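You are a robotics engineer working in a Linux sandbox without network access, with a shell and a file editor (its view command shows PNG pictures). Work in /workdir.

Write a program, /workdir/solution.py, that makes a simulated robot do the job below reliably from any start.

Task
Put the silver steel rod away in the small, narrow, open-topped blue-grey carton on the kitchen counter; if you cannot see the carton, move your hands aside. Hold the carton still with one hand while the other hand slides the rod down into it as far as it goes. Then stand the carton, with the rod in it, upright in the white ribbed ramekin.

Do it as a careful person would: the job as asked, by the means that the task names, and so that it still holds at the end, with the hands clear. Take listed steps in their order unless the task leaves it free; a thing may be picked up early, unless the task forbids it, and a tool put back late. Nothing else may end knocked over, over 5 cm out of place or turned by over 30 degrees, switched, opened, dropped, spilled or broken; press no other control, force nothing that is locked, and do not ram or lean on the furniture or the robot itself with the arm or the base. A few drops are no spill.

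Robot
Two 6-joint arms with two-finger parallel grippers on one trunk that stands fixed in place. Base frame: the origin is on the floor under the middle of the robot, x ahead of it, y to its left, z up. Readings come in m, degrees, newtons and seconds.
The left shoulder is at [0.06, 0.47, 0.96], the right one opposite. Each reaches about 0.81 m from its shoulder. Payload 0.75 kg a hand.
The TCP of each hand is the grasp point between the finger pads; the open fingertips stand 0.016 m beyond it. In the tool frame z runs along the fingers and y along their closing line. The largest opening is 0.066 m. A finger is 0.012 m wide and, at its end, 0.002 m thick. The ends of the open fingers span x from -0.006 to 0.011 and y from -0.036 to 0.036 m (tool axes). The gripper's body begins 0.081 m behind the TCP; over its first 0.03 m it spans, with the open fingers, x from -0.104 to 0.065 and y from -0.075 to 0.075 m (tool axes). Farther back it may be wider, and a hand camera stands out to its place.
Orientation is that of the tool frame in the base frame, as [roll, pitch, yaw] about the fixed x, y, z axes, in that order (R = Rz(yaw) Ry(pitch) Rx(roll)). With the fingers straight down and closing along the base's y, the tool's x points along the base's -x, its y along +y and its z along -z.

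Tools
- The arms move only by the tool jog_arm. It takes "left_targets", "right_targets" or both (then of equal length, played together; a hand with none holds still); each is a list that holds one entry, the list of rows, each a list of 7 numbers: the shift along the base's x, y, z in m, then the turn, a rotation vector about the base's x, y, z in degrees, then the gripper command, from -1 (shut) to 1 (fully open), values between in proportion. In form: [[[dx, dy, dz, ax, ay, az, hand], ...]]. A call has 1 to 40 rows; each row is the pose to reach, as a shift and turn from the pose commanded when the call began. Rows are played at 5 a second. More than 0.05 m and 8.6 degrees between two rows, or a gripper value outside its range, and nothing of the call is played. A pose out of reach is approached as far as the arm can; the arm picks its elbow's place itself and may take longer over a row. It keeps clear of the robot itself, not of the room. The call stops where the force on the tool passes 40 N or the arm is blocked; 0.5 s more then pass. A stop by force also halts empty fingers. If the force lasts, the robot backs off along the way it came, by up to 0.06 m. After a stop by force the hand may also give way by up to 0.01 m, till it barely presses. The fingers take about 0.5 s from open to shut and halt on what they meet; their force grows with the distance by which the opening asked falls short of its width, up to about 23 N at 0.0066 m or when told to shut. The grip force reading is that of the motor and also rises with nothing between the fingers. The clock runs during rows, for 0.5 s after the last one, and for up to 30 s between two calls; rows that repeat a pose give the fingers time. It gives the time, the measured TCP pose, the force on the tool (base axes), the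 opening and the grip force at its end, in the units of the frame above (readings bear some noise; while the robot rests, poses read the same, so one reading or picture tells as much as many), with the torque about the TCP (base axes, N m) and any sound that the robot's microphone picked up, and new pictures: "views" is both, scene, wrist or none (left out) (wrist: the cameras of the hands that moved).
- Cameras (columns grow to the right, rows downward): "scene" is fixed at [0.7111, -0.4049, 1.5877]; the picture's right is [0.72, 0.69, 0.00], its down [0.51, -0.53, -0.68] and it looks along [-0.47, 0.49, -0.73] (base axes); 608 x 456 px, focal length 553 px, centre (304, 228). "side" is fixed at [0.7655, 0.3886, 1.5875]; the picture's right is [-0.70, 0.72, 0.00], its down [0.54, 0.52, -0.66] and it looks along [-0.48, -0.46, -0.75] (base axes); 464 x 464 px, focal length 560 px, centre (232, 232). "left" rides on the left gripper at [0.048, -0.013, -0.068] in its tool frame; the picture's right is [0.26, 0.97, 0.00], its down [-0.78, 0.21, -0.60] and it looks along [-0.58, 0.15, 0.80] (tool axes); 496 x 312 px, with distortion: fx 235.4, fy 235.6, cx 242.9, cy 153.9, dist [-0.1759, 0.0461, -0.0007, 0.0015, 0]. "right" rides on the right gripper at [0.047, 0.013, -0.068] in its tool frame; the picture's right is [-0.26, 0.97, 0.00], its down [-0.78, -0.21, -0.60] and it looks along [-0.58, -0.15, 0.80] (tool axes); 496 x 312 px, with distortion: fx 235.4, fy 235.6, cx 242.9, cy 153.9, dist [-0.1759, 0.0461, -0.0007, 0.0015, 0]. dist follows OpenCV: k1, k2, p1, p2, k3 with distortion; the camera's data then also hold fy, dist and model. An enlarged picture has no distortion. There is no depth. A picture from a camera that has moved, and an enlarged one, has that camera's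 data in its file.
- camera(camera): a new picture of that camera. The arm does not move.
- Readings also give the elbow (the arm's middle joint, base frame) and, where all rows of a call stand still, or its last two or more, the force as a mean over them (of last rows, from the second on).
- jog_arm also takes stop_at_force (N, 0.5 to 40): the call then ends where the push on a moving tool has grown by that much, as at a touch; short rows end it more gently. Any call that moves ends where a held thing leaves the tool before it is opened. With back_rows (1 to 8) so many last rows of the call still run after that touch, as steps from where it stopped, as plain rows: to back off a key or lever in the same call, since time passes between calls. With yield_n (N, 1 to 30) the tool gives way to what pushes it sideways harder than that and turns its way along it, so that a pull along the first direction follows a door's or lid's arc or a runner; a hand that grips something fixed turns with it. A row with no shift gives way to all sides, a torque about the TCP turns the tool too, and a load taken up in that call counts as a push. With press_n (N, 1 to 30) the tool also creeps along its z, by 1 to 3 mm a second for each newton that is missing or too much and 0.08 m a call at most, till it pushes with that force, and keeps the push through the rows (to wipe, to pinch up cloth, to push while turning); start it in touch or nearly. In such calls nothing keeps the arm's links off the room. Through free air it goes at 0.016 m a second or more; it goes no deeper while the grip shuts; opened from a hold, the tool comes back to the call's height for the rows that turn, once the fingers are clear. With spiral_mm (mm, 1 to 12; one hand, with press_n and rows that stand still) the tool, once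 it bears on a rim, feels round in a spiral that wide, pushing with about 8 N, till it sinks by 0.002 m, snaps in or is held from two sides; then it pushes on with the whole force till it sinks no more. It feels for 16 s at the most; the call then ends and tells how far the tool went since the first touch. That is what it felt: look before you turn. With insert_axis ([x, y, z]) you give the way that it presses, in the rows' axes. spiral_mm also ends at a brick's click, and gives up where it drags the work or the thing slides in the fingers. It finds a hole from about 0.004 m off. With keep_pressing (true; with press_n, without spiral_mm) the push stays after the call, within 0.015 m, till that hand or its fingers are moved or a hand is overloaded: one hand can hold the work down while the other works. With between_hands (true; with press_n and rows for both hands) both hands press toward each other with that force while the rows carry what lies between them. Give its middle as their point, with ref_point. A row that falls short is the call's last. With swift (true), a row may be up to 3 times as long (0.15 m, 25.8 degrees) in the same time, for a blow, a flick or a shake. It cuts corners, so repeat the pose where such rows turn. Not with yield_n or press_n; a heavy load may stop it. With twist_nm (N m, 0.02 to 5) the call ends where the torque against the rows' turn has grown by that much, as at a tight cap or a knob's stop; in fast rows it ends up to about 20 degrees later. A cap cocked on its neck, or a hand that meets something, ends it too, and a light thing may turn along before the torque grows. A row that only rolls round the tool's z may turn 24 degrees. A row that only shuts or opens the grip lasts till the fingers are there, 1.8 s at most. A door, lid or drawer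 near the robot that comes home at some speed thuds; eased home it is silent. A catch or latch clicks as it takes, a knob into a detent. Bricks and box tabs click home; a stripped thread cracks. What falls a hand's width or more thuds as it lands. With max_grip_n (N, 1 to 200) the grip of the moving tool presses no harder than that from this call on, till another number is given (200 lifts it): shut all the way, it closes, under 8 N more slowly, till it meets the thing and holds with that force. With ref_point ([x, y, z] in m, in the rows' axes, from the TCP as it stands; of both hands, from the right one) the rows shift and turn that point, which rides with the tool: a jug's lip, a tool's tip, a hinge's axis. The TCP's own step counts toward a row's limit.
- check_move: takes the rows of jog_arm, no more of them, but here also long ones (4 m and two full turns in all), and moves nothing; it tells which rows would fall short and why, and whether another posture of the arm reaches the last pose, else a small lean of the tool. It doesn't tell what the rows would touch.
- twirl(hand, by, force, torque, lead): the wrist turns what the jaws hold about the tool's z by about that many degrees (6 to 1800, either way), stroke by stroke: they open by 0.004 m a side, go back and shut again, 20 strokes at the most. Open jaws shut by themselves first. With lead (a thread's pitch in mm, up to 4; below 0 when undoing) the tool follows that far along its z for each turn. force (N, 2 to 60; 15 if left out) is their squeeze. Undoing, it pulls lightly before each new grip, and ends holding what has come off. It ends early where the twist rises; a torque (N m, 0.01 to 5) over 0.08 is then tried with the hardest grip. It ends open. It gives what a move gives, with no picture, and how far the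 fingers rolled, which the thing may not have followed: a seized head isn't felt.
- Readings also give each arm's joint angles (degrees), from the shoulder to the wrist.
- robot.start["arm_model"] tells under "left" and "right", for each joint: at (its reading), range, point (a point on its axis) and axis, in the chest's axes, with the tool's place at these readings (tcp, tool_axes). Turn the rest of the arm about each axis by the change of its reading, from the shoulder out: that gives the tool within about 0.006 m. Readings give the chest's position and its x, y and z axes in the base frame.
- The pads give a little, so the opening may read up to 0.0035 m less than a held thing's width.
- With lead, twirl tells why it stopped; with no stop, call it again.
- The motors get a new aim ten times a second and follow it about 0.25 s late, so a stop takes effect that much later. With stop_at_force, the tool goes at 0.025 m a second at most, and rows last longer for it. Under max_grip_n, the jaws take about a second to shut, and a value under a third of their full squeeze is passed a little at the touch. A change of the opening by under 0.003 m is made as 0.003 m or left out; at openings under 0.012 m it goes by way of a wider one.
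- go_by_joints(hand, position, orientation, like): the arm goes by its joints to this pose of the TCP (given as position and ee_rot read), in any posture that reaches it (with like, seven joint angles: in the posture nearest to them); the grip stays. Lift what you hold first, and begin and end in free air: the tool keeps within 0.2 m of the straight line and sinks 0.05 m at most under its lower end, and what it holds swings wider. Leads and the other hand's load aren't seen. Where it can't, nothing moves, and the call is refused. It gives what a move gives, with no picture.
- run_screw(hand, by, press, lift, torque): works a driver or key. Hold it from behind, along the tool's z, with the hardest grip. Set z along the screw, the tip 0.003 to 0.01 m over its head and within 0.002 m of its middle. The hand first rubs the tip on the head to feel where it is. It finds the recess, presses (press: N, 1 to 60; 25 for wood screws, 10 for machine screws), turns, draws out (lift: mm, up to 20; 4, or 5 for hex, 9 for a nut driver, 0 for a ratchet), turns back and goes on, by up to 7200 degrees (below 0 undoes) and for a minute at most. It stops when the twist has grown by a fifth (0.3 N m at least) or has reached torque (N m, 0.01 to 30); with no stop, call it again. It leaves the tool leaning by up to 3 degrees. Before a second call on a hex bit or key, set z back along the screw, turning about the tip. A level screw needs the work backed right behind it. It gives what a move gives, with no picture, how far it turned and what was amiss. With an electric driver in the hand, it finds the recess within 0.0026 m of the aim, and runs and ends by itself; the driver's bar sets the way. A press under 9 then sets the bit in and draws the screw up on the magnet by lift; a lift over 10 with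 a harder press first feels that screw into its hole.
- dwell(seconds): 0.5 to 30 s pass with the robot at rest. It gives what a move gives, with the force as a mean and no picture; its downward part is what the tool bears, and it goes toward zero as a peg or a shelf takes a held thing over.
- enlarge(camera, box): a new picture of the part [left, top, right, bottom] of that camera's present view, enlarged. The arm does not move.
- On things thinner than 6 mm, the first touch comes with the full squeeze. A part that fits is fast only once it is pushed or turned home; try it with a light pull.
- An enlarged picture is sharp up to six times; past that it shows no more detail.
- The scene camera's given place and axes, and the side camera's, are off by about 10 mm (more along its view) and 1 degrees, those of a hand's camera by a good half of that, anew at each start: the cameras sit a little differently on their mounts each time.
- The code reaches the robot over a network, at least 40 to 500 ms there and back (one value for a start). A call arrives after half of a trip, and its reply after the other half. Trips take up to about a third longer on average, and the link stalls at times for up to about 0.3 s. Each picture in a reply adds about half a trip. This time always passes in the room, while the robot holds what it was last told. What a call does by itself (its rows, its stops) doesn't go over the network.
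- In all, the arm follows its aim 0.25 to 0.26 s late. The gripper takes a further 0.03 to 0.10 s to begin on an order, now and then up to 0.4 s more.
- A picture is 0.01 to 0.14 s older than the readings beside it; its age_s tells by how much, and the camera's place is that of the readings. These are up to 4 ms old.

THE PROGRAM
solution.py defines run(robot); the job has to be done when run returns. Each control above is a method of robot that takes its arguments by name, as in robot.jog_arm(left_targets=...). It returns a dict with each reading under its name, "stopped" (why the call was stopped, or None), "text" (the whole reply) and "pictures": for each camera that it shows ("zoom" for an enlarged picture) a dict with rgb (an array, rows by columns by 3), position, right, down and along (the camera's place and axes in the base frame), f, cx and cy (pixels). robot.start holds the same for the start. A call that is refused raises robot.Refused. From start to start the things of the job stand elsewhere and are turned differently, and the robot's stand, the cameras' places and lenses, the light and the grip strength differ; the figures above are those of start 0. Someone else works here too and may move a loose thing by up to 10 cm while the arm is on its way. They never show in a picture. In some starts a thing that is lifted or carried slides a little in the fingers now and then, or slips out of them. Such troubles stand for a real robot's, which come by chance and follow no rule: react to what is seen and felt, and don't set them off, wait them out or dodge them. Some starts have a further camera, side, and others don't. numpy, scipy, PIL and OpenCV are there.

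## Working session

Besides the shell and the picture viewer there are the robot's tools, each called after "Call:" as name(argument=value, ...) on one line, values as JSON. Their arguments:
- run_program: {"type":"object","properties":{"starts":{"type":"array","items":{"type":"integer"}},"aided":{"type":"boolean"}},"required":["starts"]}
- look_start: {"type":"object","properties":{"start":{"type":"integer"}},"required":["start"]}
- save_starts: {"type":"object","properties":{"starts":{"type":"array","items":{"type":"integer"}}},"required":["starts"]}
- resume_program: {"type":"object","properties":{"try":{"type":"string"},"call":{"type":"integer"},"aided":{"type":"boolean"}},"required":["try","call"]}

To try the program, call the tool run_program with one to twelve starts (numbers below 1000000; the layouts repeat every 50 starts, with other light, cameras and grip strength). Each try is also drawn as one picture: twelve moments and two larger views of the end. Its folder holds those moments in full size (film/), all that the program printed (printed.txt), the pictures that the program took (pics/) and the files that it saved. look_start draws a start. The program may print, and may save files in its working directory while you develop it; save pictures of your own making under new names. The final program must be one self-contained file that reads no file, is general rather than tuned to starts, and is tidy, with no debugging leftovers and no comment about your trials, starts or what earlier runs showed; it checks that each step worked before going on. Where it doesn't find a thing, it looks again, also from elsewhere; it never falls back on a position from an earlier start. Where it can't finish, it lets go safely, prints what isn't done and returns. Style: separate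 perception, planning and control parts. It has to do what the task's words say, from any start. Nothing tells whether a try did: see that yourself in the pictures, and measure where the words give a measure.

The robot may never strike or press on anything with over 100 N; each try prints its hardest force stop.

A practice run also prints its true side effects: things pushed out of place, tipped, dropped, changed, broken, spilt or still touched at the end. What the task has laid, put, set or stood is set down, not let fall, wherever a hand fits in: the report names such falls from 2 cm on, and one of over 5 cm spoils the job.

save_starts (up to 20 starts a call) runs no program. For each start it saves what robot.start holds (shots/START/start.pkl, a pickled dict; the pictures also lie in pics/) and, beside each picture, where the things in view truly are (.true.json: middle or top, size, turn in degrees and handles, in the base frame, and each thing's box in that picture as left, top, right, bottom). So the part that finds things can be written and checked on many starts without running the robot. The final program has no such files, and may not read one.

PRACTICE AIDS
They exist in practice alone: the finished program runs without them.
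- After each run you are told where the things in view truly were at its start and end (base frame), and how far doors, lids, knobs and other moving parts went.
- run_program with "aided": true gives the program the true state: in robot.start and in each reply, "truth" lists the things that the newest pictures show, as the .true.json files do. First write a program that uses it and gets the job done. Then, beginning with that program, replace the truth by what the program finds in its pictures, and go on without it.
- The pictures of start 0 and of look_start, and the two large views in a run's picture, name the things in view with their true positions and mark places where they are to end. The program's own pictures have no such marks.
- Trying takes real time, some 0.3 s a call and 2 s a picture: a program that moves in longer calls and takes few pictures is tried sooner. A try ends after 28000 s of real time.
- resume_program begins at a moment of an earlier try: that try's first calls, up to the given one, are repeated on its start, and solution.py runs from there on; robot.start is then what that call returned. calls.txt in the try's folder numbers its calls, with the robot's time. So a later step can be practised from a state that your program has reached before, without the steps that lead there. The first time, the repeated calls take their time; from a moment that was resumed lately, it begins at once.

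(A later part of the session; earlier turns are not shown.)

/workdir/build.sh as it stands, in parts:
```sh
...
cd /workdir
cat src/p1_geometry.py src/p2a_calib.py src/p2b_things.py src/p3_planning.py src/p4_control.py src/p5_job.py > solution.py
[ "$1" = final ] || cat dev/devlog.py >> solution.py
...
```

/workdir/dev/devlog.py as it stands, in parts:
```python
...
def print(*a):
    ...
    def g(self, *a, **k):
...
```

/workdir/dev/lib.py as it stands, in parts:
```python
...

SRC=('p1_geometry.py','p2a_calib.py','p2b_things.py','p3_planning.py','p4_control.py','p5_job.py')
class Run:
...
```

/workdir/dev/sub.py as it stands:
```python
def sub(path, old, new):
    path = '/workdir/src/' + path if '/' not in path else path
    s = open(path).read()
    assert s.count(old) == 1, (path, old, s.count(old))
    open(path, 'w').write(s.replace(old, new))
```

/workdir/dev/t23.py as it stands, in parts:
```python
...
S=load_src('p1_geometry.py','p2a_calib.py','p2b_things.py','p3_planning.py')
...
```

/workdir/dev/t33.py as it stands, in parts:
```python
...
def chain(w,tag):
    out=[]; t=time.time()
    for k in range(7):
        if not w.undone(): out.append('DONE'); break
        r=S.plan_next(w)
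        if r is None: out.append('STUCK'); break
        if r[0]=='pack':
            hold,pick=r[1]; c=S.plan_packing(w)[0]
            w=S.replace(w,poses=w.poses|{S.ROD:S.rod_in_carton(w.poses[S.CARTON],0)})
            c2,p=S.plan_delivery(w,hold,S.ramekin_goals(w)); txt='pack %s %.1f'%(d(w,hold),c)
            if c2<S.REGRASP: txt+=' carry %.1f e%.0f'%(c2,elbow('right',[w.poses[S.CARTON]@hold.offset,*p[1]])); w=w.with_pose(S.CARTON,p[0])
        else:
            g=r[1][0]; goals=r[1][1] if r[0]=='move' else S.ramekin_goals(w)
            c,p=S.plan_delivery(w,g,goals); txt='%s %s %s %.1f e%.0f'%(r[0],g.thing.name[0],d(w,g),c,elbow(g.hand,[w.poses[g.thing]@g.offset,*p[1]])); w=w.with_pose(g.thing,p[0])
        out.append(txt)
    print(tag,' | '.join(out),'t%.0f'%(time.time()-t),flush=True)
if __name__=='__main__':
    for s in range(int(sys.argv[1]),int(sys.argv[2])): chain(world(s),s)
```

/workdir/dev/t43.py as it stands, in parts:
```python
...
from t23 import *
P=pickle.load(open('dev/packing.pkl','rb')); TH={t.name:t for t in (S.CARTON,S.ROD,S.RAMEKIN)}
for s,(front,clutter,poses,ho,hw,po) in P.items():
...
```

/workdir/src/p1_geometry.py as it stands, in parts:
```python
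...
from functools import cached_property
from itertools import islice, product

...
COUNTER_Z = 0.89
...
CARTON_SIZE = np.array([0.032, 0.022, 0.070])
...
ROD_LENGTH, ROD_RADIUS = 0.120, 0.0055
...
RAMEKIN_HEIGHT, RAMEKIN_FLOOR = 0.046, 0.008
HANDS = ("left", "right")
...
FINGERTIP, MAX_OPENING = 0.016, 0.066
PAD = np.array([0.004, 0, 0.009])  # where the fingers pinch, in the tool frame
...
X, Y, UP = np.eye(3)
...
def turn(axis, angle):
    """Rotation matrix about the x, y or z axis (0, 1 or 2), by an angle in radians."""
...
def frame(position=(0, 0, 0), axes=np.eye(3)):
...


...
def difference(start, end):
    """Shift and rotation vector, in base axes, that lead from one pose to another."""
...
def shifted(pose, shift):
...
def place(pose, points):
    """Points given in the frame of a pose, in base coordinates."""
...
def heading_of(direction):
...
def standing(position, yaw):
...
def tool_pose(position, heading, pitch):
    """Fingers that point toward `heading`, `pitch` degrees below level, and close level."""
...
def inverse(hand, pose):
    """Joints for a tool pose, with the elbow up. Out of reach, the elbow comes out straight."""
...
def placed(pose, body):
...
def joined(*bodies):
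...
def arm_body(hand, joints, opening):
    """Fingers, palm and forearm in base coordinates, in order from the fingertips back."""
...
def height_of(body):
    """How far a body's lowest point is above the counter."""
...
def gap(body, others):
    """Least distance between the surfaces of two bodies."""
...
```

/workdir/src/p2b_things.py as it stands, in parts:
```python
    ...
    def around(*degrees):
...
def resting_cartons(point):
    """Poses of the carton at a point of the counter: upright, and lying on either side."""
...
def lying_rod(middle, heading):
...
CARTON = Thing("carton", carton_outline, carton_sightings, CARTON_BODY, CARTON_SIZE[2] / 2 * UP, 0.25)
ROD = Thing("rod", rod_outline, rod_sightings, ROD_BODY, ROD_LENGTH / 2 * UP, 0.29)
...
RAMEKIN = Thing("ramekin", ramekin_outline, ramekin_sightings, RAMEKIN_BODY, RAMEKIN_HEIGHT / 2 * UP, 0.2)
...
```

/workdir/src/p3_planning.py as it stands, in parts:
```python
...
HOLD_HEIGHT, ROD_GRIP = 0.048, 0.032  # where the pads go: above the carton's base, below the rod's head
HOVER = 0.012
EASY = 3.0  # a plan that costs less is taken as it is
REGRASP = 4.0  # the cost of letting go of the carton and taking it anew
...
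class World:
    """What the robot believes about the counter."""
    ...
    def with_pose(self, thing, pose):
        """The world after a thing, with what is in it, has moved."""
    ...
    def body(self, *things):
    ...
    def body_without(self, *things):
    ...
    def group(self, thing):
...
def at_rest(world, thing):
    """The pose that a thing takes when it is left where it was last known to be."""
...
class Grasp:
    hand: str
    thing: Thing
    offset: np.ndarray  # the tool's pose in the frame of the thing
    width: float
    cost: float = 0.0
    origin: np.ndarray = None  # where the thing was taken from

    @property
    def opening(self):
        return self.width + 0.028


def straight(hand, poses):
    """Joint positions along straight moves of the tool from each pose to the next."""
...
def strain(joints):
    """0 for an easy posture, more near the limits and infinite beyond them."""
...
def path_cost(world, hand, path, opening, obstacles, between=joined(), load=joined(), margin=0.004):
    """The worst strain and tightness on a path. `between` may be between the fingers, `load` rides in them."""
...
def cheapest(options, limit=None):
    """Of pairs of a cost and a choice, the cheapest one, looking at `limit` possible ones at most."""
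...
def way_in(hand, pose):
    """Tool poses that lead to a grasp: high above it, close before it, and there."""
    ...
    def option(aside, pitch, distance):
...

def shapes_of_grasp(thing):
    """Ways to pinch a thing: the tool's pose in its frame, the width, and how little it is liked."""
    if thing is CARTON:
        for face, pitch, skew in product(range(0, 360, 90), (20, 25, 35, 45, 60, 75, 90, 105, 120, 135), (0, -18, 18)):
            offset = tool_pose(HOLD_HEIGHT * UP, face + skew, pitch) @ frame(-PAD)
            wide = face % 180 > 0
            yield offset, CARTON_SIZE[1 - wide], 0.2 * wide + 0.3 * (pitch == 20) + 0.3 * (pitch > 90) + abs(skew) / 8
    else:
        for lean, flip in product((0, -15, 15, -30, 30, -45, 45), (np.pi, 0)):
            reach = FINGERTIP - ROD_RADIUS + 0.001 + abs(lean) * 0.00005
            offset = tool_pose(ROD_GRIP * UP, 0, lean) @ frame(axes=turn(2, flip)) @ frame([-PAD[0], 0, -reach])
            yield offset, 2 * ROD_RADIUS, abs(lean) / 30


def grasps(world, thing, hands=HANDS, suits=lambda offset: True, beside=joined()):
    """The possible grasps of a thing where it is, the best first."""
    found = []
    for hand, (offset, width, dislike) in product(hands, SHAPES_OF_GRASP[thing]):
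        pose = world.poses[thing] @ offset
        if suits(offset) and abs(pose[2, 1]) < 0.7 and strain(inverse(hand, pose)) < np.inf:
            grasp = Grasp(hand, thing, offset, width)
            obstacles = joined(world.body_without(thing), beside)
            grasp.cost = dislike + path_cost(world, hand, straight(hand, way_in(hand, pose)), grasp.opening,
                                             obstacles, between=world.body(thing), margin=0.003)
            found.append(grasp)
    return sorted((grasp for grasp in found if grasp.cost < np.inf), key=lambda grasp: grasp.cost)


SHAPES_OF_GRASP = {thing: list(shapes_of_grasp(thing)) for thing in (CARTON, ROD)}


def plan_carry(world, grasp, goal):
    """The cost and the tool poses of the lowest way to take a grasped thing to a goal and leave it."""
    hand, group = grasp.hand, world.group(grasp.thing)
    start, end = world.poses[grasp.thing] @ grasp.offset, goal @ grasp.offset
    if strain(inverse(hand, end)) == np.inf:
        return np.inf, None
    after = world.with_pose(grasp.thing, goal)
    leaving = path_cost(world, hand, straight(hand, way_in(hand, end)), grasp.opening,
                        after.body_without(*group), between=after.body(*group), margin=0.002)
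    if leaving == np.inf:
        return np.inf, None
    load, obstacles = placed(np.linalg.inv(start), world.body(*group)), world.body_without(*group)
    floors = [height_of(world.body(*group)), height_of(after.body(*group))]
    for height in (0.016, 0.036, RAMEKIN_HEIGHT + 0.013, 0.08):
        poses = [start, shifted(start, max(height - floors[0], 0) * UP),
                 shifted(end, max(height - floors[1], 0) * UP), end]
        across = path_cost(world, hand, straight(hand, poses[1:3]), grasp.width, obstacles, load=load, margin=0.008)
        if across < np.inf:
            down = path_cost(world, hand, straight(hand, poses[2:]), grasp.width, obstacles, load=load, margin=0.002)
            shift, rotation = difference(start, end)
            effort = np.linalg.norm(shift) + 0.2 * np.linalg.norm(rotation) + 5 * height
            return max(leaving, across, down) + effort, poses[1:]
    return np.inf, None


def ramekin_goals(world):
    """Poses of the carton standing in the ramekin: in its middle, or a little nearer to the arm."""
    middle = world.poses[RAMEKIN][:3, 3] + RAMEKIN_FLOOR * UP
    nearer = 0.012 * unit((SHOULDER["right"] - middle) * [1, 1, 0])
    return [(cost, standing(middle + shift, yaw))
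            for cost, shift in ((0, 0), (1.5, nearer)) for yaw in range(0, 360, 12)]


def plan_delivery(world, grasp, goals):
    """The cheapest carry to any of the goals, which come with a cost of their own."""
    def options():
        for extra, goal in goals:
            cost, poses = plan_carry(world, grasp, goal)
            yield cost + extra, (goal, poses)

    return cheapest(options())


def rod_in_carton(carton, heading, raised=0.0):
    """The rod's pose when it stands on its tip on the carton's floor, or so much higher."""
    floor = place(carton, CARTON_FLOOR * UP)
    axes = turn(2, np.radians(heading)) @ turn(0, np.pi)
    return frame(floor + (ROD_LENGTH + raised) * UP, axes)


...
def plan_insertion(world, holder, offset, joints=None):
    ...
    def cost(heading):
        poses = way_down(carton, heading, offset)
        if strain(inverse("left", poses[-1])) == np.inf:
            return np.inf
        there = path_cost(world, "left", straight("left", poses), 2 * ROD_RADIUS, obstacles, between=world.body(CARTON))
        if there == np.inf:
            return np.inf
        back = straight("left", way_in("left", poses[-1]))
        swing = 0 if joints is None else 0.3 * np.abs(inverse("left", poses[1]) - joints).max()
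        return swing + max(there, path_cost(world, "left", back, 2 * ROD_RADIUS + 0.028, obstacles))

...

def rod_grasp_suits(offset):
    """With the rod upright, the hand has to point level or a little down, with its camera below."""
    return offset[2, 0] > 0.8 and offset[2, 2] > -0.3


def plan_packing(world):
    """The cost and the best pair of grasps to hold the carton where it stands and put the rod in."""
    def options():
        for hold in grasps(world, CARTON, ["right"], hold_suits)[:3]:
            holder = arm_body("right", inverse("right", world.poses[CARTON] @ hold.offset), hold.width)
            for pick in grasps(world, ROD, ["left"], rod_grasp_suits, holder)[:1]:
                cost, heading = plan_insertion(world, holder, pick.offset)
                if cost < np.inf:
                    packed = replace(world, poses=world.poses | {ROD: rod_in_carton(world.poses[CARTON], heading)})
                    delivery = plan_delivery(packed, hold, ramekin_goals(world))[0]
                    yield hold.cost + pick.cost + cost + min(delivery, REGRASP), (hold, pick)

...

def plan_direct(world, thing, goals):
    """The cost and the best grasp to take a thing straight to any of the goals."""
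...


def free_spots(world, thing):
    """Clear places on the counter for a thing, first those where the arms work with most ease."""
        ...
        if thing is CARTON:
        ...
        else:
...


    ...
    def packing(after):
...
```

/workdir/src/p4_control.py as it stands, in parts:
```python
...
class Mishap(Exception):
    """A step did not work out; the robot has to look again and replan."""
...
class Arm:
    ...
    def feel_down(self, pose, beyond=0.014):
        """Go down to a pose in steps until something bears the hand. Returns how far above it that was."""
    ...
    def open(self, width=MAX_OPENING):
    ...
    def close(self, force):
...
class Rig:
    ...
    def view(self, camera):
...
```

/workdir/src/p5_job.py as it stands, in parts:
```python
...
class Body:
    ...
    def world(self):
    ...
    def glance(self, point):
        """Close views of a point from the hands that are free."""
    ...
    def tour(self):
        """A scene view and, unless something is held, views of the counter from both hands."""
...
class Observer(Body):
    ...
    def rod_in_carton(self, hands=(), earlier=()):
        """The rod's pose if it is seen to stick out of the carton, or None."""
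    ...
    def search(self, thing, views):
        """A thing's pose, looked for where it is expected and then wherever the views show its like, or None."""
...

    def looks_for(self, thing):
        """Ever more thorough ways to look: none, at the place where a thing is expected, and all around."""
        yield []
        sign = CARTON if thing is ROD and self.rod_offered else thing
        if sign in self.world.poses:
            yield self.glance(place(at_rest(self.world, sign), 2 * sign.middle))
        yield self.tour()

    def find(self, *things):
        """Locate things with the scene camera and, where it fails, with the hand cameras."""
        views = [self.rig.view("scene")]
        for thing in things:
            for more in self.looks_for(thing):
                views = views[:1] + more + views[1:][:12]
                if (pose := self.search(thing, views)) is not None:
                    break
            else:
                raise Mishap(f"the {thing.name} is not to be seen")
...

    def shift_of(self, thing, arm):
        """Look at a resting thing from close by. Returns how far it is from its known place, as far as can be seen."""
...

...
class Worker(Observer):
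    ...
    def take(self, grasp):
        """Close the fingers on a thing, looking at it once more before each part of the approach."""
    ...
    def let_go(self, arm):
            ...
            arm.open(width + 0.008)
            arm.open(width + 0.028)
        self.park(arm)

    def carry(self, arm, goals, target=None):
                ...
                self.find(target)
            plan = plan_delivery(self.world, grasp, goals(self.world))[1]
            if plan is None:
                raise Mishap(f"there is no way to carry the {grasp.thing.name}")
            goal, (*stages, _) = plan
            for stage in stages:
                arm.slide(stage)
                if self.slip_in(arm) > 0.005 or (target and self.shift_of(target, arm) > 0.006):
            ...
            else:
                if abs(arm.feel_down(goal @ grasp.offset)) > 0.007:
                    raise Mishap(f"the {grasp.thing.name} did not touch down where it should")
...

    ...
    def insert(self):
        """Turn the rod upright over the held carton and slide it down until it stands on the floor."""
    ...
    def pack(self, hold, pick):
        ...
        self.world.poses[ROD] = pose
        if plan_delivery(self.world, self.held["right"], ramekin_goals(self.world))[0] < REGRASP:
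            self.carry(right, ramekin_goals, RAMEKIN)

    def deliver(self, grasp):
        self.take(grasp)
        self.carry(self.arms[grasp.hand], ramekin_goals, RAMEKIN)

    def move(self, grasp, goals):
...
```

```bash
cd /workdir && python - <<'EOF'
s=open('src/p5_job.py').read()
a=s.index('    def looks_for(self'); b=s.index('    def shift_of(self')
s=s[:a]+'''    def looks_for(self, thing):
        """Ever more thorough looks: with the scene camera, from close by where a thing is expected, and all around."""
        yield [self.rig.view("scene")]
        if thing is ROD and self.rod_offered:
            yield self.glance(place(self.world.poses[CARTON], CARTON_SIZE[2] * UP))
        elif thing in self.world.poses:
            yield self.glance(place(at_rest(self.world, thing), thing.middle))
        yield self.tour()

    def find(self, *things):
        for thing in things:
            poses = (self.search(thing, views) for views in accumulate(self.looks_for(thing)))
            if (pose := next((pose for pose in poses if pose is not None), None)) is None:
                raise Mishap(f"the {thing.name} is not to be seen")
            self.world.poses[thing] = pose

'''+s[b:]
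open('src/p5_job.py','w').write(s)
s=open('src/p1_geometry.py').read()
s=s.replace("from itertools import islice, product","from itertools import accumulate, islice, product")
open('src/p1_geometry.py','w').write(s)
EOF
cat > dev/t45.py <<'EOF'
# planner on fallen things
import sys; sys.path.insert(0,'dev')
from t23 import *
import t33
P=pickle.load(open('dev/packing.pkl','rb')); TH={t.name:t for t in (S.CARTON,S.ROD,S.RAMEKIN)}
def case(kind,n):
    rg=np.random.default_rng(n); front,clutter,poses,*_=P[n%40]
    w=S.World(front,clutter,{TH[k]:v for k,v in poses.items()})
    while True:
        c=w.poses[S.CARTON][:3,3]; r=S.place(w.poses[S.ROD],S.ROD.middle); m=w.poses[S.RAMEKIN][:3,3]
        if kind=='rod':
            p=r+rg.random()*(c-r)+rg.normal(size=3)*.05
            v=w.with_pose(S.ROD,S.lying_rod(p,rg.random()*6.28)); g=(S.ROD,)
        else:
            v=S.replace(w,poses=w.poses|{S.ROD:S.rod_in_carton(w.poses[S.CARTON],0)}) if kind=='packed' else w
            p=c+rg.random()**2*(m-c)+rg.normal(size=3)*.03; p[2]=.89
            v=v.with_pose(S.CARTON,S.standing(p,rg.random()*360)@S.frame(-p)@S.resting_cartons(p)[4+8*rg.integers(2)]); g=v.group(S.CARTON)
        if S.gap(v.body(*g),v.body_without(*g))>0 and p[0]>front+.025 and np.linalg.norm((p-m)[:2])>.05: return v
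if __name__=='__main__':
  for n in range(int(sys.argv[2]),int(sys.argv[3])):
    v=case(sys.argv[1],n); th=S.ROD if sys.argv[1]=='rod' else S.CARTON; g=v.group(th)
    t33.chain(v,'%d at %s h%.0f gap c%.0f m%.0f'%(n,S.place(v.poses[th],th.middle)[:2].round(2),S.heading_of(v.poses[th][:3,2]),1000*S.gap(v.body(S.ROD),v.body(S.CARTON)),1000*S.gap(v.body(*g),v.body(S.RAMEKIN))))
EOF
(timeout 560 python dev/t45.py rod 0 60 > /tmp/rod.txt &  timeout 560 python dev/t45.py packed 0 60 > /tmp/packed.txt; wait); for f in rod packed; do echo $f $(wc -l < /tmp/$f.txt) stuck $(grep -c STUCK /tmp/$f.txt) notdone $(grep -vc DONE /tmp/$f.txt); grep -v DONE /tmp/$f.txt | cut -c1-200; done
```

```text
rod 60 stuck 6 notdone 6
6 at [0.53 0.01] h-117 gap c33 m80 STUCK t1
9 at [0.48 0.1 ] h157 gap c9 m82 STUCK t2
10 at [ 0.42 -0.02] h-175 gap c8 m98 STUCK t1
14 at [ 0.42 -0.  ] h-129 gap c4 m113 STUCK t13
21 at [ 0.52 -0.01] h-133 gap c61 m161 STUCK t26
37 at [0.45 0.02] h115 gap c9 m93 STUCK t1
packed 60 stuck 21 notdone 21
4 at [ 0.49 -0.16] h-141 gap c-11 m14 STUCK t0
5 at [ 0.42 -0.09] h19 gap c-11 m24 STUCK t0
6 at [ 0.54 -0.05] h3 gap c-11 m64 STUCK t0
9 at [0.46 0.15] h-78 gap c-11 m82 STUCK t0
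13 at [ 0.46 -0.1 ] h28 gap c-11 m68 STUCK t0
15 at [ 0.47 -0.17] h-154 gap c-11 m14 STUCK t0
18 at [0.42 0.09] h-11 gap c-11 m62 STUCK t0
23 at [ 0.5  -0.06] h-125 gap c-11 m5 STUCK t0
25 at [0.47 0.05] h1 gap c-11 m136 STUCK t0
27 at [ 0.52 -0.06] h-25 gap c-11 m89 STUCK t0
29 at [0.46 0.  ] h47 gap c-11 m200 STUCK t0
32 at [0.48 0.02] h-162 gap c-11 m15 STUCK t0
35 at [0.47 0.04] h35 gap c-11 m248 STUCK t0
37 at [ 0.55 -0.07] h69 gap c-11 m4 STUCK t0
38 at [0.51 0.01] h-59 gap c-11 m115 STUCK t0
40 at [ 0.52 -0.02] h40 gap c-11 m87 STUCK t0
42 at [ 0.4  -0.11] h34 gap c-11 m45 STUCK t0
49 at [0.51 0.06] h-124 gap c-11 m34 STUCK t0
51 at [ 0.49 -0.01] h-3 gap c-11 m76 STUCK t0
54 at [0.47 0.07] h31 gap c-11 m184 STUCK t0
58 at [0.46 0.01] h-56 gap c-11 m67 STUCK t0
```

```bash
cd /workdir && cat > dev/t46.py <<'EOF'
import sys; sys.path.insert(0,'dev')
from t45 import *
for n in map(int,sys.argv[2:]):
    w=case(sys.argv[1],n); th=S.ROD if sys.argv[1]=='rod' else S.CARTON
    print(n,w.poses[th].round(2)[:3].tolist(),len(S.grasps(w,th)))
    for hand in S.HANDS:
      for off,width,dis in S.SHAPES_OF_GRASP[th]:
        T=w.poses[th]@off
        if T[2,2]<-.6 and abs(T[2,1])<.1:
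            q=S.inverse(hand,T); b=S.arm_body(hand,q,width+.028)
            print('  ',hand,'p%.0f w%.0f'%(np.degrees(np.arcsin(-off[2,2])),1000*width),np.degrees(q).round(),'strain %.1f'%S.strain(q),'h %.1f %.1f'%(1000*S.height_of(b),1000*S.height_of(b[12:])),'gap %.1f %.1f'%(1000*S.gap(b,w.body_without(th)),1000*S.gap(b[S.FINGER_BALLS:],w.body(th))),[np.round(S.strain(S.inverse(hand,p)),1) for p in S.way_in(hand,T)])
EOF
python dev/t46.py packed 25 29 38 54
```

```text
25 [[-0.01, -0.0, 1.0, 0.44], [1.0, 0.0, 0.01, 0.05], [-0.0, 1.0, 0.0, 0.9]] 0
   left p45 w32 [-36.  -7.   0. -34. 131. 128.] strain inf h -9.6 5.5 gap 8.7 22.9 [np.float64(inf), np.float64(inf), np.float64(inf)]
   left p20 w32 [-40. -12.   0. -14. 116. -46.] strain inf h -8.0 15.6 gap -7.5 42.4 [np.float64(inf), np.float64(inf), np.float64(inf)]
   left p25 w32 [-39. -11.   0. -18. 119. -46.] strain inf h -9.4 12.5 gap -4.3 37.7 [np.float64(inf), np.float64(inf), np.float64(inf)]
   left p35 w32 [-37.  -9.   0. -26. 125. -48.] strain inf h -10.4 7.4 gap 3.7 27.8 [np.float64(inf), np.float64(inf), np.float64(inf)]
   left p45 w32 [-36.  -7.   0. -34. 130. -51.] strain inf h -10.4 -10.4 gap 8.5 17.8 [np.float64(inf), np.float64(inf), np.float64(inf)]
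   right p45 w32 [  42.   -7.    0.   36.  127. -124.] strain inf h -16.0 -0.9 gap 44.9 40.8 [np.float64(inf), np.float64(inf), np.float64(inf)]
   right p20 w32 [ 46. -11.   0.  15. 114.  50.] strain inf h -19.2 4.4 gap 34.8 37.8 [np.float64(inf), np.float64(inf), np.float64(inf)]
   right p25 w32 [ 45. -10.   0.  19. 117.  51.] strain inf h -19.5 2.3 gap 29.6 37.1 [np.float64(inf), np.float64(inf), np.float64(inf)]
   right p35 w32 [ 44.  -8.   0.  27. 122.  53.] strain inf h -18.4 -0.7 gap 17.1 36.9 [np.float64(inf), np.float64(inf), np.float64(inf)]
   right p45 w32 [ 42.  -6.   0.  36. 127.  56.] strain inf h -16.3 -16.3 gap 10.7 38.2 [np.float64(inf), np.float64(inf), np.float64(inf)]
29 [[-0.73, -0.0, 0.69, 0.44], [0.69, 0.0, 0.73, -0.02], [-0.0, 1.0, 0.0, 0.9]] 0
   left p45 w32 [-35.  -8.   0. -46. 102.  90.] strain inf h 1.3 16.3 gap 4.6 50.2 [np.float64(inf), np.float64(inf), np.float64(inf)]
   left p20 w32 [-41. -13.   0. -20. 103. -92.] strain inf h -0.2 23.5 gap 4.6 53.6 [np.float64(inf), np.float64(inf), np.float64(inf)]
   left p25 w32 [-39. -12.   0. -26. 102. -91.] strain inf h 0.1 22.0 gap 5.1 52.8 [np.float64(inf), np.float64(inf), np.float64(inf)]
   left p35 w32 [-37. -10.   0. -36. 102. -90.] strain inf h 0.7 18.5 gap 5.1 51.1 [np.float64(inf), np.float64(inf), np.float64(inf)]
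   left p45 w32 [-34.  -8.   0. -46. 102. -89.] strain inf h 0.2 0.2 gap 4.5 49.4 [np.float64(inf), np.float64(inf), np.float64(inf)]
   right p45 w32 [  49.   -7.    0.    3.  142. -176.] strain inf h -16.7 -1.6 gap 20.1 15.4 [np.float64(inf), np.float64(inf), np.float64(inf)]
   right p20 w32 [ 49. -11.   0.   1. 121.   3.] strain inf h -17.5 6.1 gap 26.4 19.6 [np.float64(inf), np.float64(inf), np.float64(inf)]
   right p25 w32 [ 49. -10.   0.   1. 125.   3.] strain inf h -18.6 3.2 gap 14.2 7.4 [np.float64(inf), np.float64(inf), np.float64(inf)]
   right p35 w32 [ 49.  -8.   0.   2. 133.   4.] strain inf h -18.7 -0.9 gap -9.2 -17.1 [np.float64(inf), np.float64(inf), np.float64(inf)]
   right p45 w32 [ 49.  -6.   0.   3. 141.   4.] strain inf h -17.1 -17.1 gap -26.5 -36.7 [np.float64(inf), np.float64(inf), np.float64(inf)]
38 [[0.86, 0.0, 0.51, 0.49], [0.51, 0.0, -0.86, 0.04], [-0.0, 1.0, 0.0, 0.9]] 0
   left p45 w32 [ -48.   -7.    0.   12.  140. -162.] strain inf h -18.2 -3.1 gap 44.0 36.6 [np.float64(inf), np.float64(inf), np.float64(inf)]
   left p20 w32 [-47. -11.   0.   5. 120.  14.] strain inf h -20.4 3.2 gap 29.8 20.9 [np.float64(inf), np.float64(inf), np.float64(inf)]
   left p25 w32 [-47. -10.   0.   6. 124.  14.] strain inf h -21.2 0.7 gap 20.4 10.8 [np.float64(inf), np.float64(inf), np.float64(inf)]
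   left p35 w32 [-48.  -8.   0.   9. 132.  16.] strain inf h -20.7 -2.9 gap 6.5 -4.8 [np.float64(inf), np.float64(inf), np.float64(inf)]
   left p45 w32 [-48.  -6.   0.  12. 140.  17.] strain inf h -18.5 -18.5 gap 3.9 -7.9 [np.float64(inf), np.float64(inf), np.float64(inf)]
   right p45 w32 [ 33.  -8.   0.  45.  94. -82.] strain inf h -0.9 14.2 gap -9.2 51.5 [np.float64(inf), np.float64(inf), np.float64(inf)]
   right p20 w32 [ 39. -12.   0.  20.  98. 102.] strain inf h -6.0 17.7 gap 0.0 50.8 [np.float64(inf), np.float64(inf), np.float64(inf)]
   right p25 w32 [ 38. -11.   0.  25.  97. 101.] strain inf h -4.8 17.0 gap -2.9 51.2 [np.float64(inf), np.float64(inf), np.float64(inf)]
   right p35 w32 [ 35. -10.   0.  35.  95.  99.] strain inf h -2.6 15.2 gap -7.0 51.3 [np.float64(inf), np.float64(inf), np.float64(inf)]
   right p45 w32 [33. -8.  0. 45. 94. 97.] strain inf h -1.7 -1.7 gap -8.8 51.2 [np.float64(inf), np.float64(inf), np.float64(inf)]
54 [[-0.52, -0.0, 0.86, 0.44], [0.86, 0.0, 0.52, 0.05], [-0.0, 1.0, 0.0, 0.9]] 0
   left p45 w32 [-30.  -8.   0. -44. 116. 105.] strain inf h -1.1 14.0 gap -7.4 40.5 [np.float64(inf), np.float64(inf), np.float64(inf)]
   left p20 w32 [-36. -13.   0. -20. 110. -73.] strain inf h 1.0 24.7 gap 10.1 53.5 [np.float64(inf), np.float64(inf), np.float64(inf)]
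   left p25 w32 [-35. -12.   0. -24. 111. -73.] strain inf h 0.1 22.0 gap 6.2 50.6 [np.float64(inf), np.float64(inf), np.float64(inf)]
   left p35 w32 [-32. -10.   0. -34. 113. -73.] strain inf h -1.0 16.8 gap -0.9 44.4 [np.float64(inf), np.float64(inf), np.float64(inf)]
   left p45 w32 [-30.  -8.   0. -43. 116. -74.] strain inf h -2.3 -2.3 gap -8.0 38.1 [np.float64(inf), np.float64(inf), np.float64(inf)]
   right p45 w32 [  48.   -6.    0.   19.  138. -153.] strain inf h -20.6 -5.5 gap 27.1 70.4 [np.float64(inf), np.float64(inf), np.float64(inf)]
   right p20 w32 [ 50. -10.   0.   7. 119.  21.] strain inf h -24.8 -1.1 gap 40.3 29.8 [np.float64(inf), np.float64(inf), np.float64(inf)]
   right p25 w32 [ 50.  -9.   0.   9. 123.  22.] strain inf h -25.1 -3.3 gap 35.4 24.1 [np.float64(inf), np.float64(inf), np.float64(inf)]
   right p35 w32 [ 49.  -8.   0.  13. 131.  24.] strain inf h -23.7 -6.0 gap 31.3 19.7 [np.float64(inf), np.float64(inf), np.float64(inf)]
   right p45 w32 [ 48.  -6.   0.  18. 138.  26.] strain inf h -20.7 -20.7 gap 25.0 27.4 [np.float64(inf), np.float64(inf), np.float64(inf)]
```

```bash
cd /workdir && python - <<'EOF'
import sys; sys.path.insert(0,'dev')
from sub import sub
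p='p3_planning.py'
s=open('src/p3_planning.py').read()
a=s.index('def shapes_of_grasp'); b=s.index('def grasps(')
s=s[:a]+'''def shapes_of_grasp(thing):
    """Ways to pinch a thing: the tool's pose in its frame, the width, and how little it is liked.

    In a skew grasp the fingers square the thing as they close.
    """
    if thing is CARTON:
        pitches = (-45, -25, 0, 20, 25, 35, 45, 60, 75, 90, 105, 120, 135, 160, 180)
        for face, pitch, skew in product(range(0, 360, 90), pitches, (0, -18, 18)):
            offset = tool_pose(HOLD_HEIGHT * UP, face + skew, pitch) @ frame(-PAD)
            wide = face % 180 > 0
            yield offset, CARTON_SIZE[1 - wide], 0.2 * wide + 0.3 * (not 20 < pitch <= 90) + abs(skew) / 8
    else:
        for lean, flip, skew in product((0, -15, 15, -30, 30, -45, 45), (np.pi, 0), (0, -30, 30)):
            reach = FINGERTIP - ROD_RADIUS + 0.001 + abs(lean) * 0.00005
            offset = frame(ROD_GRIP * UP, turn(0, np.radians(skew))) @ tool_pose((0, 0, 0), 0, lean)
            offset = offset @ frame(axes=turn(2, flip)) @ frame([-PAD[0], 0, -reach])
            yield offset, 2 * ROD_RADIUS, abs(lean) / 30 + abs(skew) / 8


'''+s[b:]
a=s.index('def free_spots')
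s=s[:a]+'''def free_spots(world, thing, lying=False):
    """Clear places on the counter for a thing, first those where the arms work with most ease."""
    obstacles, spots = joined(world.body_without(*world.group(thing)), world.clutter), []
    pose = world.poses[thing]
    for x, y in product(world.front + np.arange(0.09, 0.28, 0.03), np.arange(-0.11, 0.3, 0.03)):
        if thing is ROD:
            spots += [(np.hypot(x - 0.44, y - 0.20) + abs(turned) / 500, lying_rod([x, y], np.radians(180 + turned)))
                      for turned in (0, -40)]
        elif lying:
            spots += [(np.hypot(x - pose[0, 3], y - pose[1, 3]),
                       frame([x, y, pose[2, 3]], turn(2, np.radians(turned)) @ pose[:3, :3]))
                      for turned in range(0, 360, 45)]
        else:
            spots += [(np.hypot(x - 0.47, y - 0.04) + abs(yaw - 80) / 600, standing([x, y, COUNTER_Z], yaw))
                      for yaw in (30, 55, 80, 105)]
    spots.sort(key=lambda spot: spot[0])
    return [pose for _, pose in spots if gap(world.with_pose(thing, pose).body(*world.group(thing)), obstacles) > 0.04]


def plan_move(world, thing, outlook, lying=False):
    """The cost, the grasp and the goals of the best move to a spot whose outlook is a low cost."""
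    def options():
        for spot in free_spots(world, thing, lying)[:40]:
            later = outlook(world.with_pose(thing, spot))
            if later < np.inf:
                goals = [(0, spot), (0, spot @ frame(axes=turn(2, np.pi)))]
                cost, grasp = plan_direct(world, thing, goals)
                yield cost + later, (grasp, goals)

    return cheapest(options(), limit=4) if grasps(world, thing) else (np.inf, None)


def plan_next(world):
    """The name of the skill to use next and its arguments, or None."""
    def delivery(after):
        return plan_direct(after, CARTON, ramekin_goals(after))

    def packing(after):
        return plan_packing(after)[0]

    def taking(thing, *conditions):
        return lambda after: min((grasp.cost for grasp in grasps(after, thing, *conditions)), default=np.inf)

    # Moves that make the next step easy, and moves that only help when nothing else can be done.
    turning = [] if world.carton_stands else [(CARTON, taking(CARTON, HANDS, raising_suits), True)]
    if world.packed:
        cost, grasp = delivery(world)
        direct, easing, freeing = ("deliver", [grasp]), [(CARTON, lambda after: delivery(after)[0])], turning
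    else:
        cost, pair = plan_packing(world)
        direct, easing = ("pack", pair), [(CARTON, packing), (ROD, packing)]
        freeing = [(ROD, taking(ROD, ["left"], rod_grasp_suits)), *turning, (CARTON, taking(ROD))]
    for move in easing if cost > EASY else []:
        total, plan = plan_move(world, *move)
        if total < cost:
            return "move", plan
    if cost < np.inf:
        return direct
    for thing, outlook, *lying in freeing:
        total, plan = plan_move(world, thing, outlook, *lying)
        if total < outlook(world):
            return "move", plan
    return None

'''
open('src/p3_planning.py','w').write(s)
sub(p,'''def rod_grasp_suits(offset):''','''def raising_suits(offset):
    """To stand the carton up, the hand has to come from the side of its mouth."""
    return offset[2, 2] < -0.5


def rod_grasp_suits(offset):''')
sub(p,"return offset[2, 0] > 0.8 and offset[2, 2] > -0.3","return offset[2, 0] > 0.8 and offset[2, 2] > -0.3 and abs(offset[2, 1]) < 0.1")
EOF
(timeout 560 python dev/t45.py rod 0 60 > /tmp/rod.txt &  timeout 560 python dev/t45.py packed 0 60 > /tmp/packed.txt; wait); for f in rod packed; do echo $f $(wc -l < /tmp/$f.txt) stuck $(grep -c STUCK /tmp/$f.txt) notdone $(grep -vc DONE /tmp/$f.txt); grep -v DONE /tmp/$f.txt | cut -c1-200; done
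```

```text
rod 60 stuck 2 notdone 2
6 at [0.53 0.01] h-117 gap c33 m80 move c l p35 w22 c0.0 0.1 e53 | STUCK t34
21 at [ 0.52 -0.01] h-133 gap c61 m161 STUCK t37
packed 9 stuck 1 notdone 1
4 at [ 0.49 -0.16] h-141 gap c-11 m14 STUCK t0
```

```bash
cd /workdir && cut -c1-220 /tmp/packed.txt; awk '{print $NF}' /tmp/rod.txt | tr '\n' ' '; timeout 200 python dev/t46.py rod 6 21 | cut -c1-150 | grep -v "strain inf"
```

```text
0 at [ 0.46 -0.01] h-67 gap c-11 m47 deliver c r p45 w32 c0.6 5.5 e31 | DONE t70
1 at [ 0.54 -0.02] h112 gap c-11 m67 move c l p45 w32 c0.5 0.7 e41 | deliver c r p35 w22 c0.0 0.9 e43 | DONE t13
2 at [ 0.45 -0.02] h-144 gap c-11 m113 deliver c r p35 w32 c0.3 1.6 e66 | DONE t2
3 at [0.38 0.08] h34 gap c-11 m239 move c l p25 w22 c0.0 0.7 e50 | deliver c r p35 w22 c0.0 0.8 e49 | DONE t19
4 at [ 0.49 -0.16] h-141 gap c-11 m14 STUCK t0
5 at [ 0.42 -0.09] h19 gap c-11 m24 move c r p-25 w22 c3.4 0.3 e64 | move c l p35 w22 c0.0 0.7 e41 | deliver c r p45 w22 c0.0 0.8 e55 | DONE t193
6 at [ 0.54 -0.05] h3 gap c-11 m64 move c r p-45 w22 c0.3 0.6 e38 | move c l p45 w22 c0.3 0.7 e50 | deliver c r p45 w22 c0.0 0.8 e55 | DONE t156
7 at [ 0.53 -0.02] h108 gap c-11 m1 move c l p45 w22 c0.3 1.0 e39 | deliver c r p35 w22 c0.0 0.8 e49 | DONE t13
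8 at [ 0.42 -0.  ] h-47 gap c-11 m148 deliver c r p35 w22 c2.2 1.2 e44 | DONE t22
t2 t7 t2 t2 t2 t2 t34 t7 t3 t12 t25 t2 t9 t6 t9 t2 t2 t2 t2 t2 t1 t37 t2 t9 t20 t2 t1 t2 t3 t2 t7 t2 t10 t2 t1 t3 t2 t12 t2 t2 t7 t7 t2 t2 t3 t2 t7 t5 t3 t1 t9 t2 t9 t2 t2 t2 t2 t3 t2 t2 6 [[-0.0, 0.89, -0.46, 0.56], [-0.0, -0.46, -0.89, 0.06], [-1.0, -0.0, 0.0, 0.9]] 0
   left p-26 w11 [ -34.  -23.   24.  -25.   72. -123.] strain 9.4 h 2.2 22.1 gap -2.5 62.4 [np.float64(9.6), np.float64(7.0), np.float64(9.4)]
   left p-26 w11 [-35. -21.  19. -24.  74.  56.] strain 13.1 h 2.2 23.6 gap -2.8 59.5 [np.float64(13.6), np.float64(10.2), np.float64(13.1)]
   left p-38 w11 [ -31.  -30.   44.  -45.   57. -104.] strain 0.0 h 0.8 0.8 gap 3.9 57.9 [np.float64(0.0), np.float64(0.0), np.float64(0.0)]
   left p-38 w11 [-31. -30.  42. -44.  58.  74.] strain 0.0 h 2.0 17.1 gap 2.0 56.9 [np.float64(0.0), np.float64(0.0), np.float64(0.0)]
   right p45 w11 [ 42. -30.  42.  24.  38. -35.] strain 0.0 h 2.0 17.1 gap -6.6 11.7 [np.float64(0.0), np.float64(0.0), np.float64(0.0)]
   right p38 w11 [ 50. -30.  43. -21.  36.  29.] strain 0.0 h 2.0 17.1 gap -18.7 33.6 [np.float64(0.0), np.float64(0.0), np.float64(0.0)]
   right p45 w11 [ 42. -31.  45.  26.  36. 143.] strain 0.0 h 0.8 0.8 gap -5.5 40.3 [np.float64(0.0), np.float64(0.0), np.float64(0.0)]
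   right p38 w11 [  50.  -31.   46.  -22.   34. -149.] strain 0.0 h 0.8 0.8 gap -20.1 41.1 [np.float64(0.0), np.float64(0.0), np.float64(0.0)]
21 [[-0.0, 0.73, -0.68, 0.56], [-0.0, -0.68, -0.73, 0.03], [-1.0, -0.0, 0.0, 0.9]] 4
   right p30 w11 [ 44. -27.  30.   1.  57.  -3.] strain 5.3 h 2.2 23.6 gap 7.6 32.1 [np.float64(1.6), np.float64(0.0), np.float64(5.3)]
   right p26 w11 [ 50. -20.  17. -17.  68.  35.] strain 14.6 h 2.2 23.6 gap 3.8 45.7 [np.float64(10.8), np.float64(7.9), np.float64(14.6)]
   right p26 w11 [ 39. -21.  19.  19.  68. 139.] strain 12.9 h 2.2 22.1 gap 34.3 57.0 [np.float64(9.9), np.float64(7.3), np.float64(12.9)]
   right p26 w11 [  50.  -23.   24.  -18.   65. -143.] strain 9.5 h 2.2 22.1 gap -2.4 57.0 [np.float64(6.4), np.float64(4.2), np.float64(9.5)]
   right p45 w11 [ 44. -37.  56.   4.  26.  -6.] strain 0.2 h 2.0 17.1 gap 10.2 11.7 [np.float64(0.0), np.float64(0.2), np.float64(0.2)]
   right p38 w11 [ 37. -31.  43.  39.  47. -60.] strain 0.0 h 2.0 17.1 gap 40.5 33.6 [np.float64(0.0), np.float64(0.0), np.float64(0.0)]
   right p38 w11 [ 52. -32.  47. -37.  43.  55.] strain 0.0 h 2.0 17.1 gap -13.6 33.6 [np.float64(0.0), np.float64(0.0), np.float64(0.0)]
   right p38 w11 [ 36. -31.  46.  40.  46. 118.] strain 0.0 h 0.8 0.8 gap 42.1 41.1 [np.float64(0.0), np.float64(0.0), np.float64(0.0)]
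   right p38 w11 [  52.  -33.   49.  -38.   41. -123.] strain 0.0 h 0.8 0.8 gap -17.8 41.1 [np.float64(0.0), np.float64(0.0), np.float64(0.0)]
```

```bash
cd /workdir && python - <<'EOF'
import sys; sys.path.insert(0,'dev')
from sub import sub
p='p3_planning.py'
sub(p,'''    width: float
    cost: float = 0.0
    origin: np.ndarray = None  # where the thing was taken from

    @property
    def opening(self):
        return self.width + 0.028
''','''    width: float
    opening: float  # of the fingers on their way in
    cost: float
    origin: np.ndarray = None  # where the thing was taken from
''')
sub(p,"HOVER = 0.012\n","HOVER = 0.012  # of the rod's tip over the carton's mouth\nPLAY, TIGHT_PLAY = 0.028, 0.012  # by how much the fingers open wider than a thing\n")
s=open('src/p3_planning.py').read()
a=s.index('def grasps('); b=s.index('def ramekin_goals')
s=s[:a]+'''SHAPES_OF_GRASP = {thing: list(shapes_of_grasp(thing)) for thing in (CARTON, ROD)}


def grasps(world, thing, hands=HANDS, suits=lambda offset: True, beside=joined()):
    """The possible grasps of a thing where it is, the best first."""
    found, obstacles = [], joined(world.body_without(thing), beside)
    for hand, (offset, width, dislike) in product(hands, SHAPES_OF_GRASP[thing]):
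        pose = world.poses[thing] @ offset
        if suits(offset) and abs(pose[2, 1]) < 0.7 and pose[2, 2] < -0.2 and strain(inverse(hand, pose)) < np.inf:
            path = list(straight(hand, way_in(hand, pose)))
            for play, extra in ((PLAY, 0), (TIGHT_PLAY, 2)):
                cost = path_cost(world, hand, path, width + play, obstacles, between=world.body(thing), margin=0.003)
                if cost < np.inf:
                    found.append(Grasp(hand, thing, offset, width, width + play, dislike + extra + cost))
                    break
    return sorted(found, key=lambda grasp: grasp.cost)


def way_across(world, grasp, goal):
    """The cost and the tool poses of the lowest way to lift a grasped thing, bring it over a goal and leave it there."""
    hand, group = grasp.hand, world.group(grasp.thing)
    start, end = world.poses[grasp.thing] @ grasp.offset, goal @ grasp.offset
    after = world.with_pose(grasp.thing, goal)
    leaving = path_cost(world, hand, straight(hand, way_in(hand, end)), grasp.width + PLAY,
                        after.body_without(*group), between=after.body(*group), margin=0.002)
    load, obstacles = placed(np.linalg.inv(start), world.body(*group)), world.body_without(*group)
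    floors = [height_of(world.body(*group)), height_of(after.body(*group))]
    for height in (0.016, 0.036, RAMEKIN_HEIGHT + 0.013, 0.08) if leaving < np.inf else ():
        poses = [shifted(pose, max(height - floor, 0) * UP) for pose, floor in zip((start, end), floors)]
        across = path_cost(world, hand, straight(hand, poses), grasp.width, obstacles, load=load, margin=0.008)
        if across < np.inf:
            down = path_cost(world, hand, straight(hand, [poses[1], end]), grasp.width, obstacles, load=load,
                             margin=0.002)
            return max(leaving, across, down) + 5 * height, poses
    return np.inf, None


@dataclass
class Carry:
    grasp: Grasp
    goal: np.ndarray
    stages: list  # tool poses: lifted, and over the goal


def plan_carry(world, ways, goals):
    """The cost and the best carry by any of the grasps to any of the goals, which come with a cost of their own."""
    options = []
    for grasp, (extra, goal) in product(ways, goals):
        end = goal @ grasp.offset
        if end[2, 2] < -0.1 and (final := strain(inverse(grasp.hand, end))) < np.inf:
            shift, rotation = difference(world.poses[grasp.thing] @ grasp.offset, end)
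            effort = grasp.cost + extra + np.linalg.norm(shift) + 0.2 * np.linalg.norm(rotation)
            options.append((effort + final, effort, grasp, goal))
    best = np.inf, None
    for least, effort, grasp, goal in sorted(options, key=lambda option: option[0])[:120]:
        if least + 0.4 > best[0]:
            break
        cost, stages = way_across(world, grasp, goal)
        best = cheapest([best, (effort + cost, Carry(grasp, goal, stages))])
    return best


'''+s[b:]
a=s.index('def plan_delivery('); b=s.index('def rod_in_carton')
s=s[:a]+s[b:]
a=s.index('def plan_direct('); b=s.index('def free_spots')
s=s[:a]+s[b:]
open('src/p3_planning.py','w').write(s)
sub(p,'2 * ROD_RADIUS + 0.028','2 * ROD_RADIUS + PLAY')
sub(p,"delivery = plan_delivery(packed, hold, ramekin_goals(world))[0]\n                    yield hold.cost + pick.cost + cost + min(delivery, REGRASP), (hold, pick)",
      "holding = plan_carry(packed, [hold], ramekin_goals(world))[0]\n                    yield pick.cost + cost + min(holding, hold.cost + REGRASP), (hold, pick)")
sub(p,'''                      for turned in (0, -40)]''','''                      for turned in range(-135, 181, 45)]''')
sub(p,'''        for spot in free_spots(world, thing, lying)[:40]:
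            later = outlook(world.with_pose(thing, spot))
            if later < np.inf:
                goals = [(0, spot), (0, spot @ frame(axes=turn(2, np.pi)))]
                cost, grasp = plan_direct(world, thing, goals)
                yield cost + later, (grasp, goals)

    return cheapest(options(), limit=4) if grasps(world, thing) else (np.inf, None)
''','''        for spot in free_spots(world, thing, lying):
            goals = [(0, spot), (0, spot @ frame(axes=turn(2, np.pi)))]
            cost, carry = plan_carry(world, ways, goals)
            if carry:
                yield cost + outlook(world.with_pose(thing, spot)), (carry.grasp, goals)

    ways = grasps(world, thing)
    return cheapest(islice(options(), 40), limit=4)
''')
sub(p,"return plan_direct(after, CARTON, ramekin_goals(after))","return plan_carry(after, grasps(after, CARTON), ramekin_goals(after))")
sub(p,'''        cost, grasp = delivery(world)
        direct, easing, freeing = ("deliver", [grasp]), [(CARTON, lambda after: delivery(after)[0])], turning
''','''        cost, carry = delivery(world)
        direct, easing, freeing = ("deliver", [carry]), [(CARTON, lambda after: delivery(after)[0])], turning
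''')
p='p5_job.py'
sub(p,'''            plan = plan_delivery(self.world, grasp, goals(self.world))[1]
            if plan is None:
                raise Mishap(f"there is no way to carry the {grasp.thing.name}")
            goal, (*stages, _) = plan
            for stage in stages:
''','''            plan = plan_carry(self.world, [grasp], goals(self.world))[1]
            if plan is None:
                raise Mishap(f"there is no way to carry the {grasp.thing.name}")
            for stage in plan.stages:
''')
sub(p,"arm.feel_down(goal @ grasp.offset)","arm.feel_down(plan.goal @ grasp.offset)")
sub(p,'if plan_delivery(self.world, self.held["right"], ramekin_goals(self.world))[0] < REGRASP:','if plan_carry(self.world, [self.held["right"]], ramekin_goals(self.world))[0] < hold.cost + REGRASP:')
sub(p,'''    def deliver(self, grasp):
        self.take(grasp)
        self.carry(self.arms[grasp.hand], ramekin_goals, RAMEKIN)
''','''    def deliver(self, carry):
        self.take(carry.grasp)
        self.carry(self.arms[carry.grasp.hand], ramekin_goals, RAMEKIN)
''')
sub(p,"arm.open(width + 0.028)","arm.open(width + PLAY)")
s=open('dev/t33.py').read()
s=s.replace("c2,p=S.plan_delivery(w,hold,S.ramekin_goals(w)); txt","c2,p=S.plan_carry(w,[hold],S.ramekin_goals(w)); c2-=hold.cost; txt").replace("*p[1]]","*p.stages,p.goal@p.grasp.offset]").replace("p[0])","p.goal)")
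s=s.replace("g=r[1][0]; goals","g=r[1][0] if r[0]=='move' else r[1][0].grasp; goals").replace("c,p=S.plan_delivery(w,g,goals);","c,p=S.plan_carry(w,[g],goals); c-=g.cost;")
open('dev/t33.py','w').write(s)
EOF
(timeout 560 python dev/t33.py 0 40 > /tmp/lay.txt &  timeout 560 python dev/t45.py packed 0 60 > /tmp/packed.txt; wait); cut -c1-170 /tmp/lay.txt;  for f in packed; do echo $f $(wc -l < /tmp/$f.txt) stuck $(grep -c STUCK /tmp/$f.txt) notdone $(grep -vc DONE /tmp/$f.txt); grep -v DONE /tmp/$f.txt | cut -c1-200; awk '{print $NF}' /tmp/$f.txt | tr '\n' ' '; done
```

```text
0 pack r p20 w22 c0.9 2.6 carry 1.6 e66 | DONE t1
1 move c l p25 w32 c0.2 0.3 e38 | pack r p25 w22 c0.0 0.9 carry 0.9 e52 | DONE t2
2 move c l p45 w22 c0.0 0.4 e46 | pack r p25 w22 c0.0 0.9 carry 0.9 e70 | DONE t3
3 move c l p60 w22 c0.0 0.4 e52 | pack r p25 w22 c0.0 0.9 carry 0.9 e59 | DONE t3
4 move c r p45 w22 c0.0 0.2 e49 | pack r p25 w22 c0.0 1.0 carry 1.0 e66 | DONE t4
5 move c l p60 w22 c0.0 0.5 e52 | pack r p25 w22 c0.0 0.9 carry 0.9 e59 | DONE t3
6 move c l p25 w32 c0.2 0.3 e63 | pack r p25 w22 c0.0 0.9 carry 0.9 e58 | DONE t3
7 move c l p25 w22 c0.0 0.3 e58 | pack r p25 w22 c0.0 0.8 carry 0.8 e56 | DONE t2
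8 move c l p60 w22 c0.0 0.4 e49 | pack r p25 w22 c0.0 1.0 carry 1.0 e56 | DONE t3
9 move c l p60 w22 c0.0 0.4 e52 | pack r p25 w22 c0.0 0.8 carry 0.8 e59 | DONE t2
10 move c l p35 w32 c0.2 2.5 e35 | pack r p25 w22 c0.0 0.9 carry 0.9 e73 | DONE t3
11 pack r p20 w22 c0.5 1.7 carry 1.3 e76 | DONE t1
12 move c l p35 w22 c0.4 0.7 e38 | pack r p25 w22 c0.0 1.0 carry 1.0 e68 | DONE t3
13 move c l p35 w22 c0.1 0.8 e37 | pack r p25 w22 c0.0 0.9 carry 0.9 e58 | DONE t3
14 move c l p35 w22 c0.0 0.5 e42 | pack r p25 w22 c0.0 0.9 carry 0.9 e61 | DONE t3
15 pack r p20 w22 c0.5 1.9 carry 1.4 e96 | DONE t1
16 move c l p25 w22 c0.0 0.3 e67 | pack r p25 w22 c0.0 0.9 carry 0.9 e66 | DONE t3
17 move c l p25 w22 c0.0 0.2 e73 | pack r p25 w22 c0.0 1.0 carry 1.0 e71 | DONE t5
18 pack r p25 w22 c0.0 0.9 carry 0.9 e51 | DONE t1
19 pack r p25 w22 c0.0 1.4 carry 1.1 e61 | DONE t1
20 pack r p20 w22 c0.3 1.5 carry 1.0 e89 | DONE t1
21 move c l p60 w32 c0.2 0.4 e54 | pack r p25 w22 c0.0 1.0 carry 1.0 e66 | DONE t4
22 move c l p60 w22 c0.0 0.5 e49 | pack r p25 w22 c0.0 0.9 carry 0.9 e56 | DONE t4
23 move c l p45 w32 c0.2 0.5 e42 | pack r p25 w22 c0.0 0.9 carry 0.9 e58 | DONE t3
24 pack r p25 w22 c0.0 1.0 carry 1.0 e54 | DONE t1
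25 move c l p60 w22 c0.0 0.5 e49 | pack r p25 w22 c0.0 0.9 carry 0.9 e56 | DONE t3
26 pack r p25 w32 c0.2 1.3 carry 1.1 e62 | DONE t1
27 move c l p60 w22 c0.0 0.6 e51 | pack r p25 w22 c0.0 1.0 carry 1.0 e71 | DONE t4
28 move c l p60 w22 c0.0 0.4 e44 | pack r p25 w22 c0.0 1.0 carry 1.0 e66 | DONE t4
29 move c l p35 w32 c2.5 1.0 e39 | pack r p25 w22 c0.0 1.0 carry 1.0 e73 | DONE t3
30 pack r p25 w32 c1.0 2.6 carry 1.6 e71 | DONE t1
31 pack r p25 w22 c0.0 1.1 carry 1.0 e52 | DONE t1
32 move c l p45 w32 c0.2 0.4 e55 | pack r p25 w32 c2.5 3.9 carry 1.0 e54 | DONE t8
33 move c l p60 w22 c0.0 0.6 e45 | pack r p25 w22 c0.0 0.9 carry 0.9 e53 | DONE t4
34 move c l p45 w22 c0.0 0.5 e44 | pack r p25 w22 c0.0 0.9 carry 0.9 e58 | DONE t2
35 move c l p60 w22 c0.0 0.5 e41 | pack r p25 w22 c0.0 1.0 carry 1.0 e66 | DONE t3
36 pack r p25 w22 c0.0 0.9 carry 0.9 e52 | DONE t1
37 move c l p45 w22 c0.0 0.6 e42 | pack r p25 w22 c0.0 0.8 carry 0.8 e68 | DONE t3
38 pack r p25 w22 c0.0 1.6 carry 1.1 e44 | DONE t1
39 move c l p45 w22 c0.0 0.4 e37 | pack r p25 w22 c0.0 0.9 carry 0.9 e58 | DONE t3
packed 60 stuck 4 notdone 4
15 at [ 0.47 -0.17] h-154 gap c-11 m14 STUCK t0
23 at [ 0.5  -0.06] h-125 gap c-11 m5 STUCK t0
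32 at [0.48 0.02] h-162 gap c-11 m15 STUCK t0
49 at [0.51 0.06] h-124 gap c-11 m34 STUCK t0
t4 t3 t1 t3 t4 t4 t4 t3 t4 t1 t1 t3 t4 t4 t3 t0 t1 t4 t1 t4 t3 t4 t1 t0 t1 t1 t1 t4 t1 t5 t3 t1 t0 t1 t3 t5 t0 t3 t1 t0 t4 t1 t5 t1 t4 t1 t0 t1 t1 t0 t0 t1 t1 t3 t4 t1 t1 t6 t1 t3 
```

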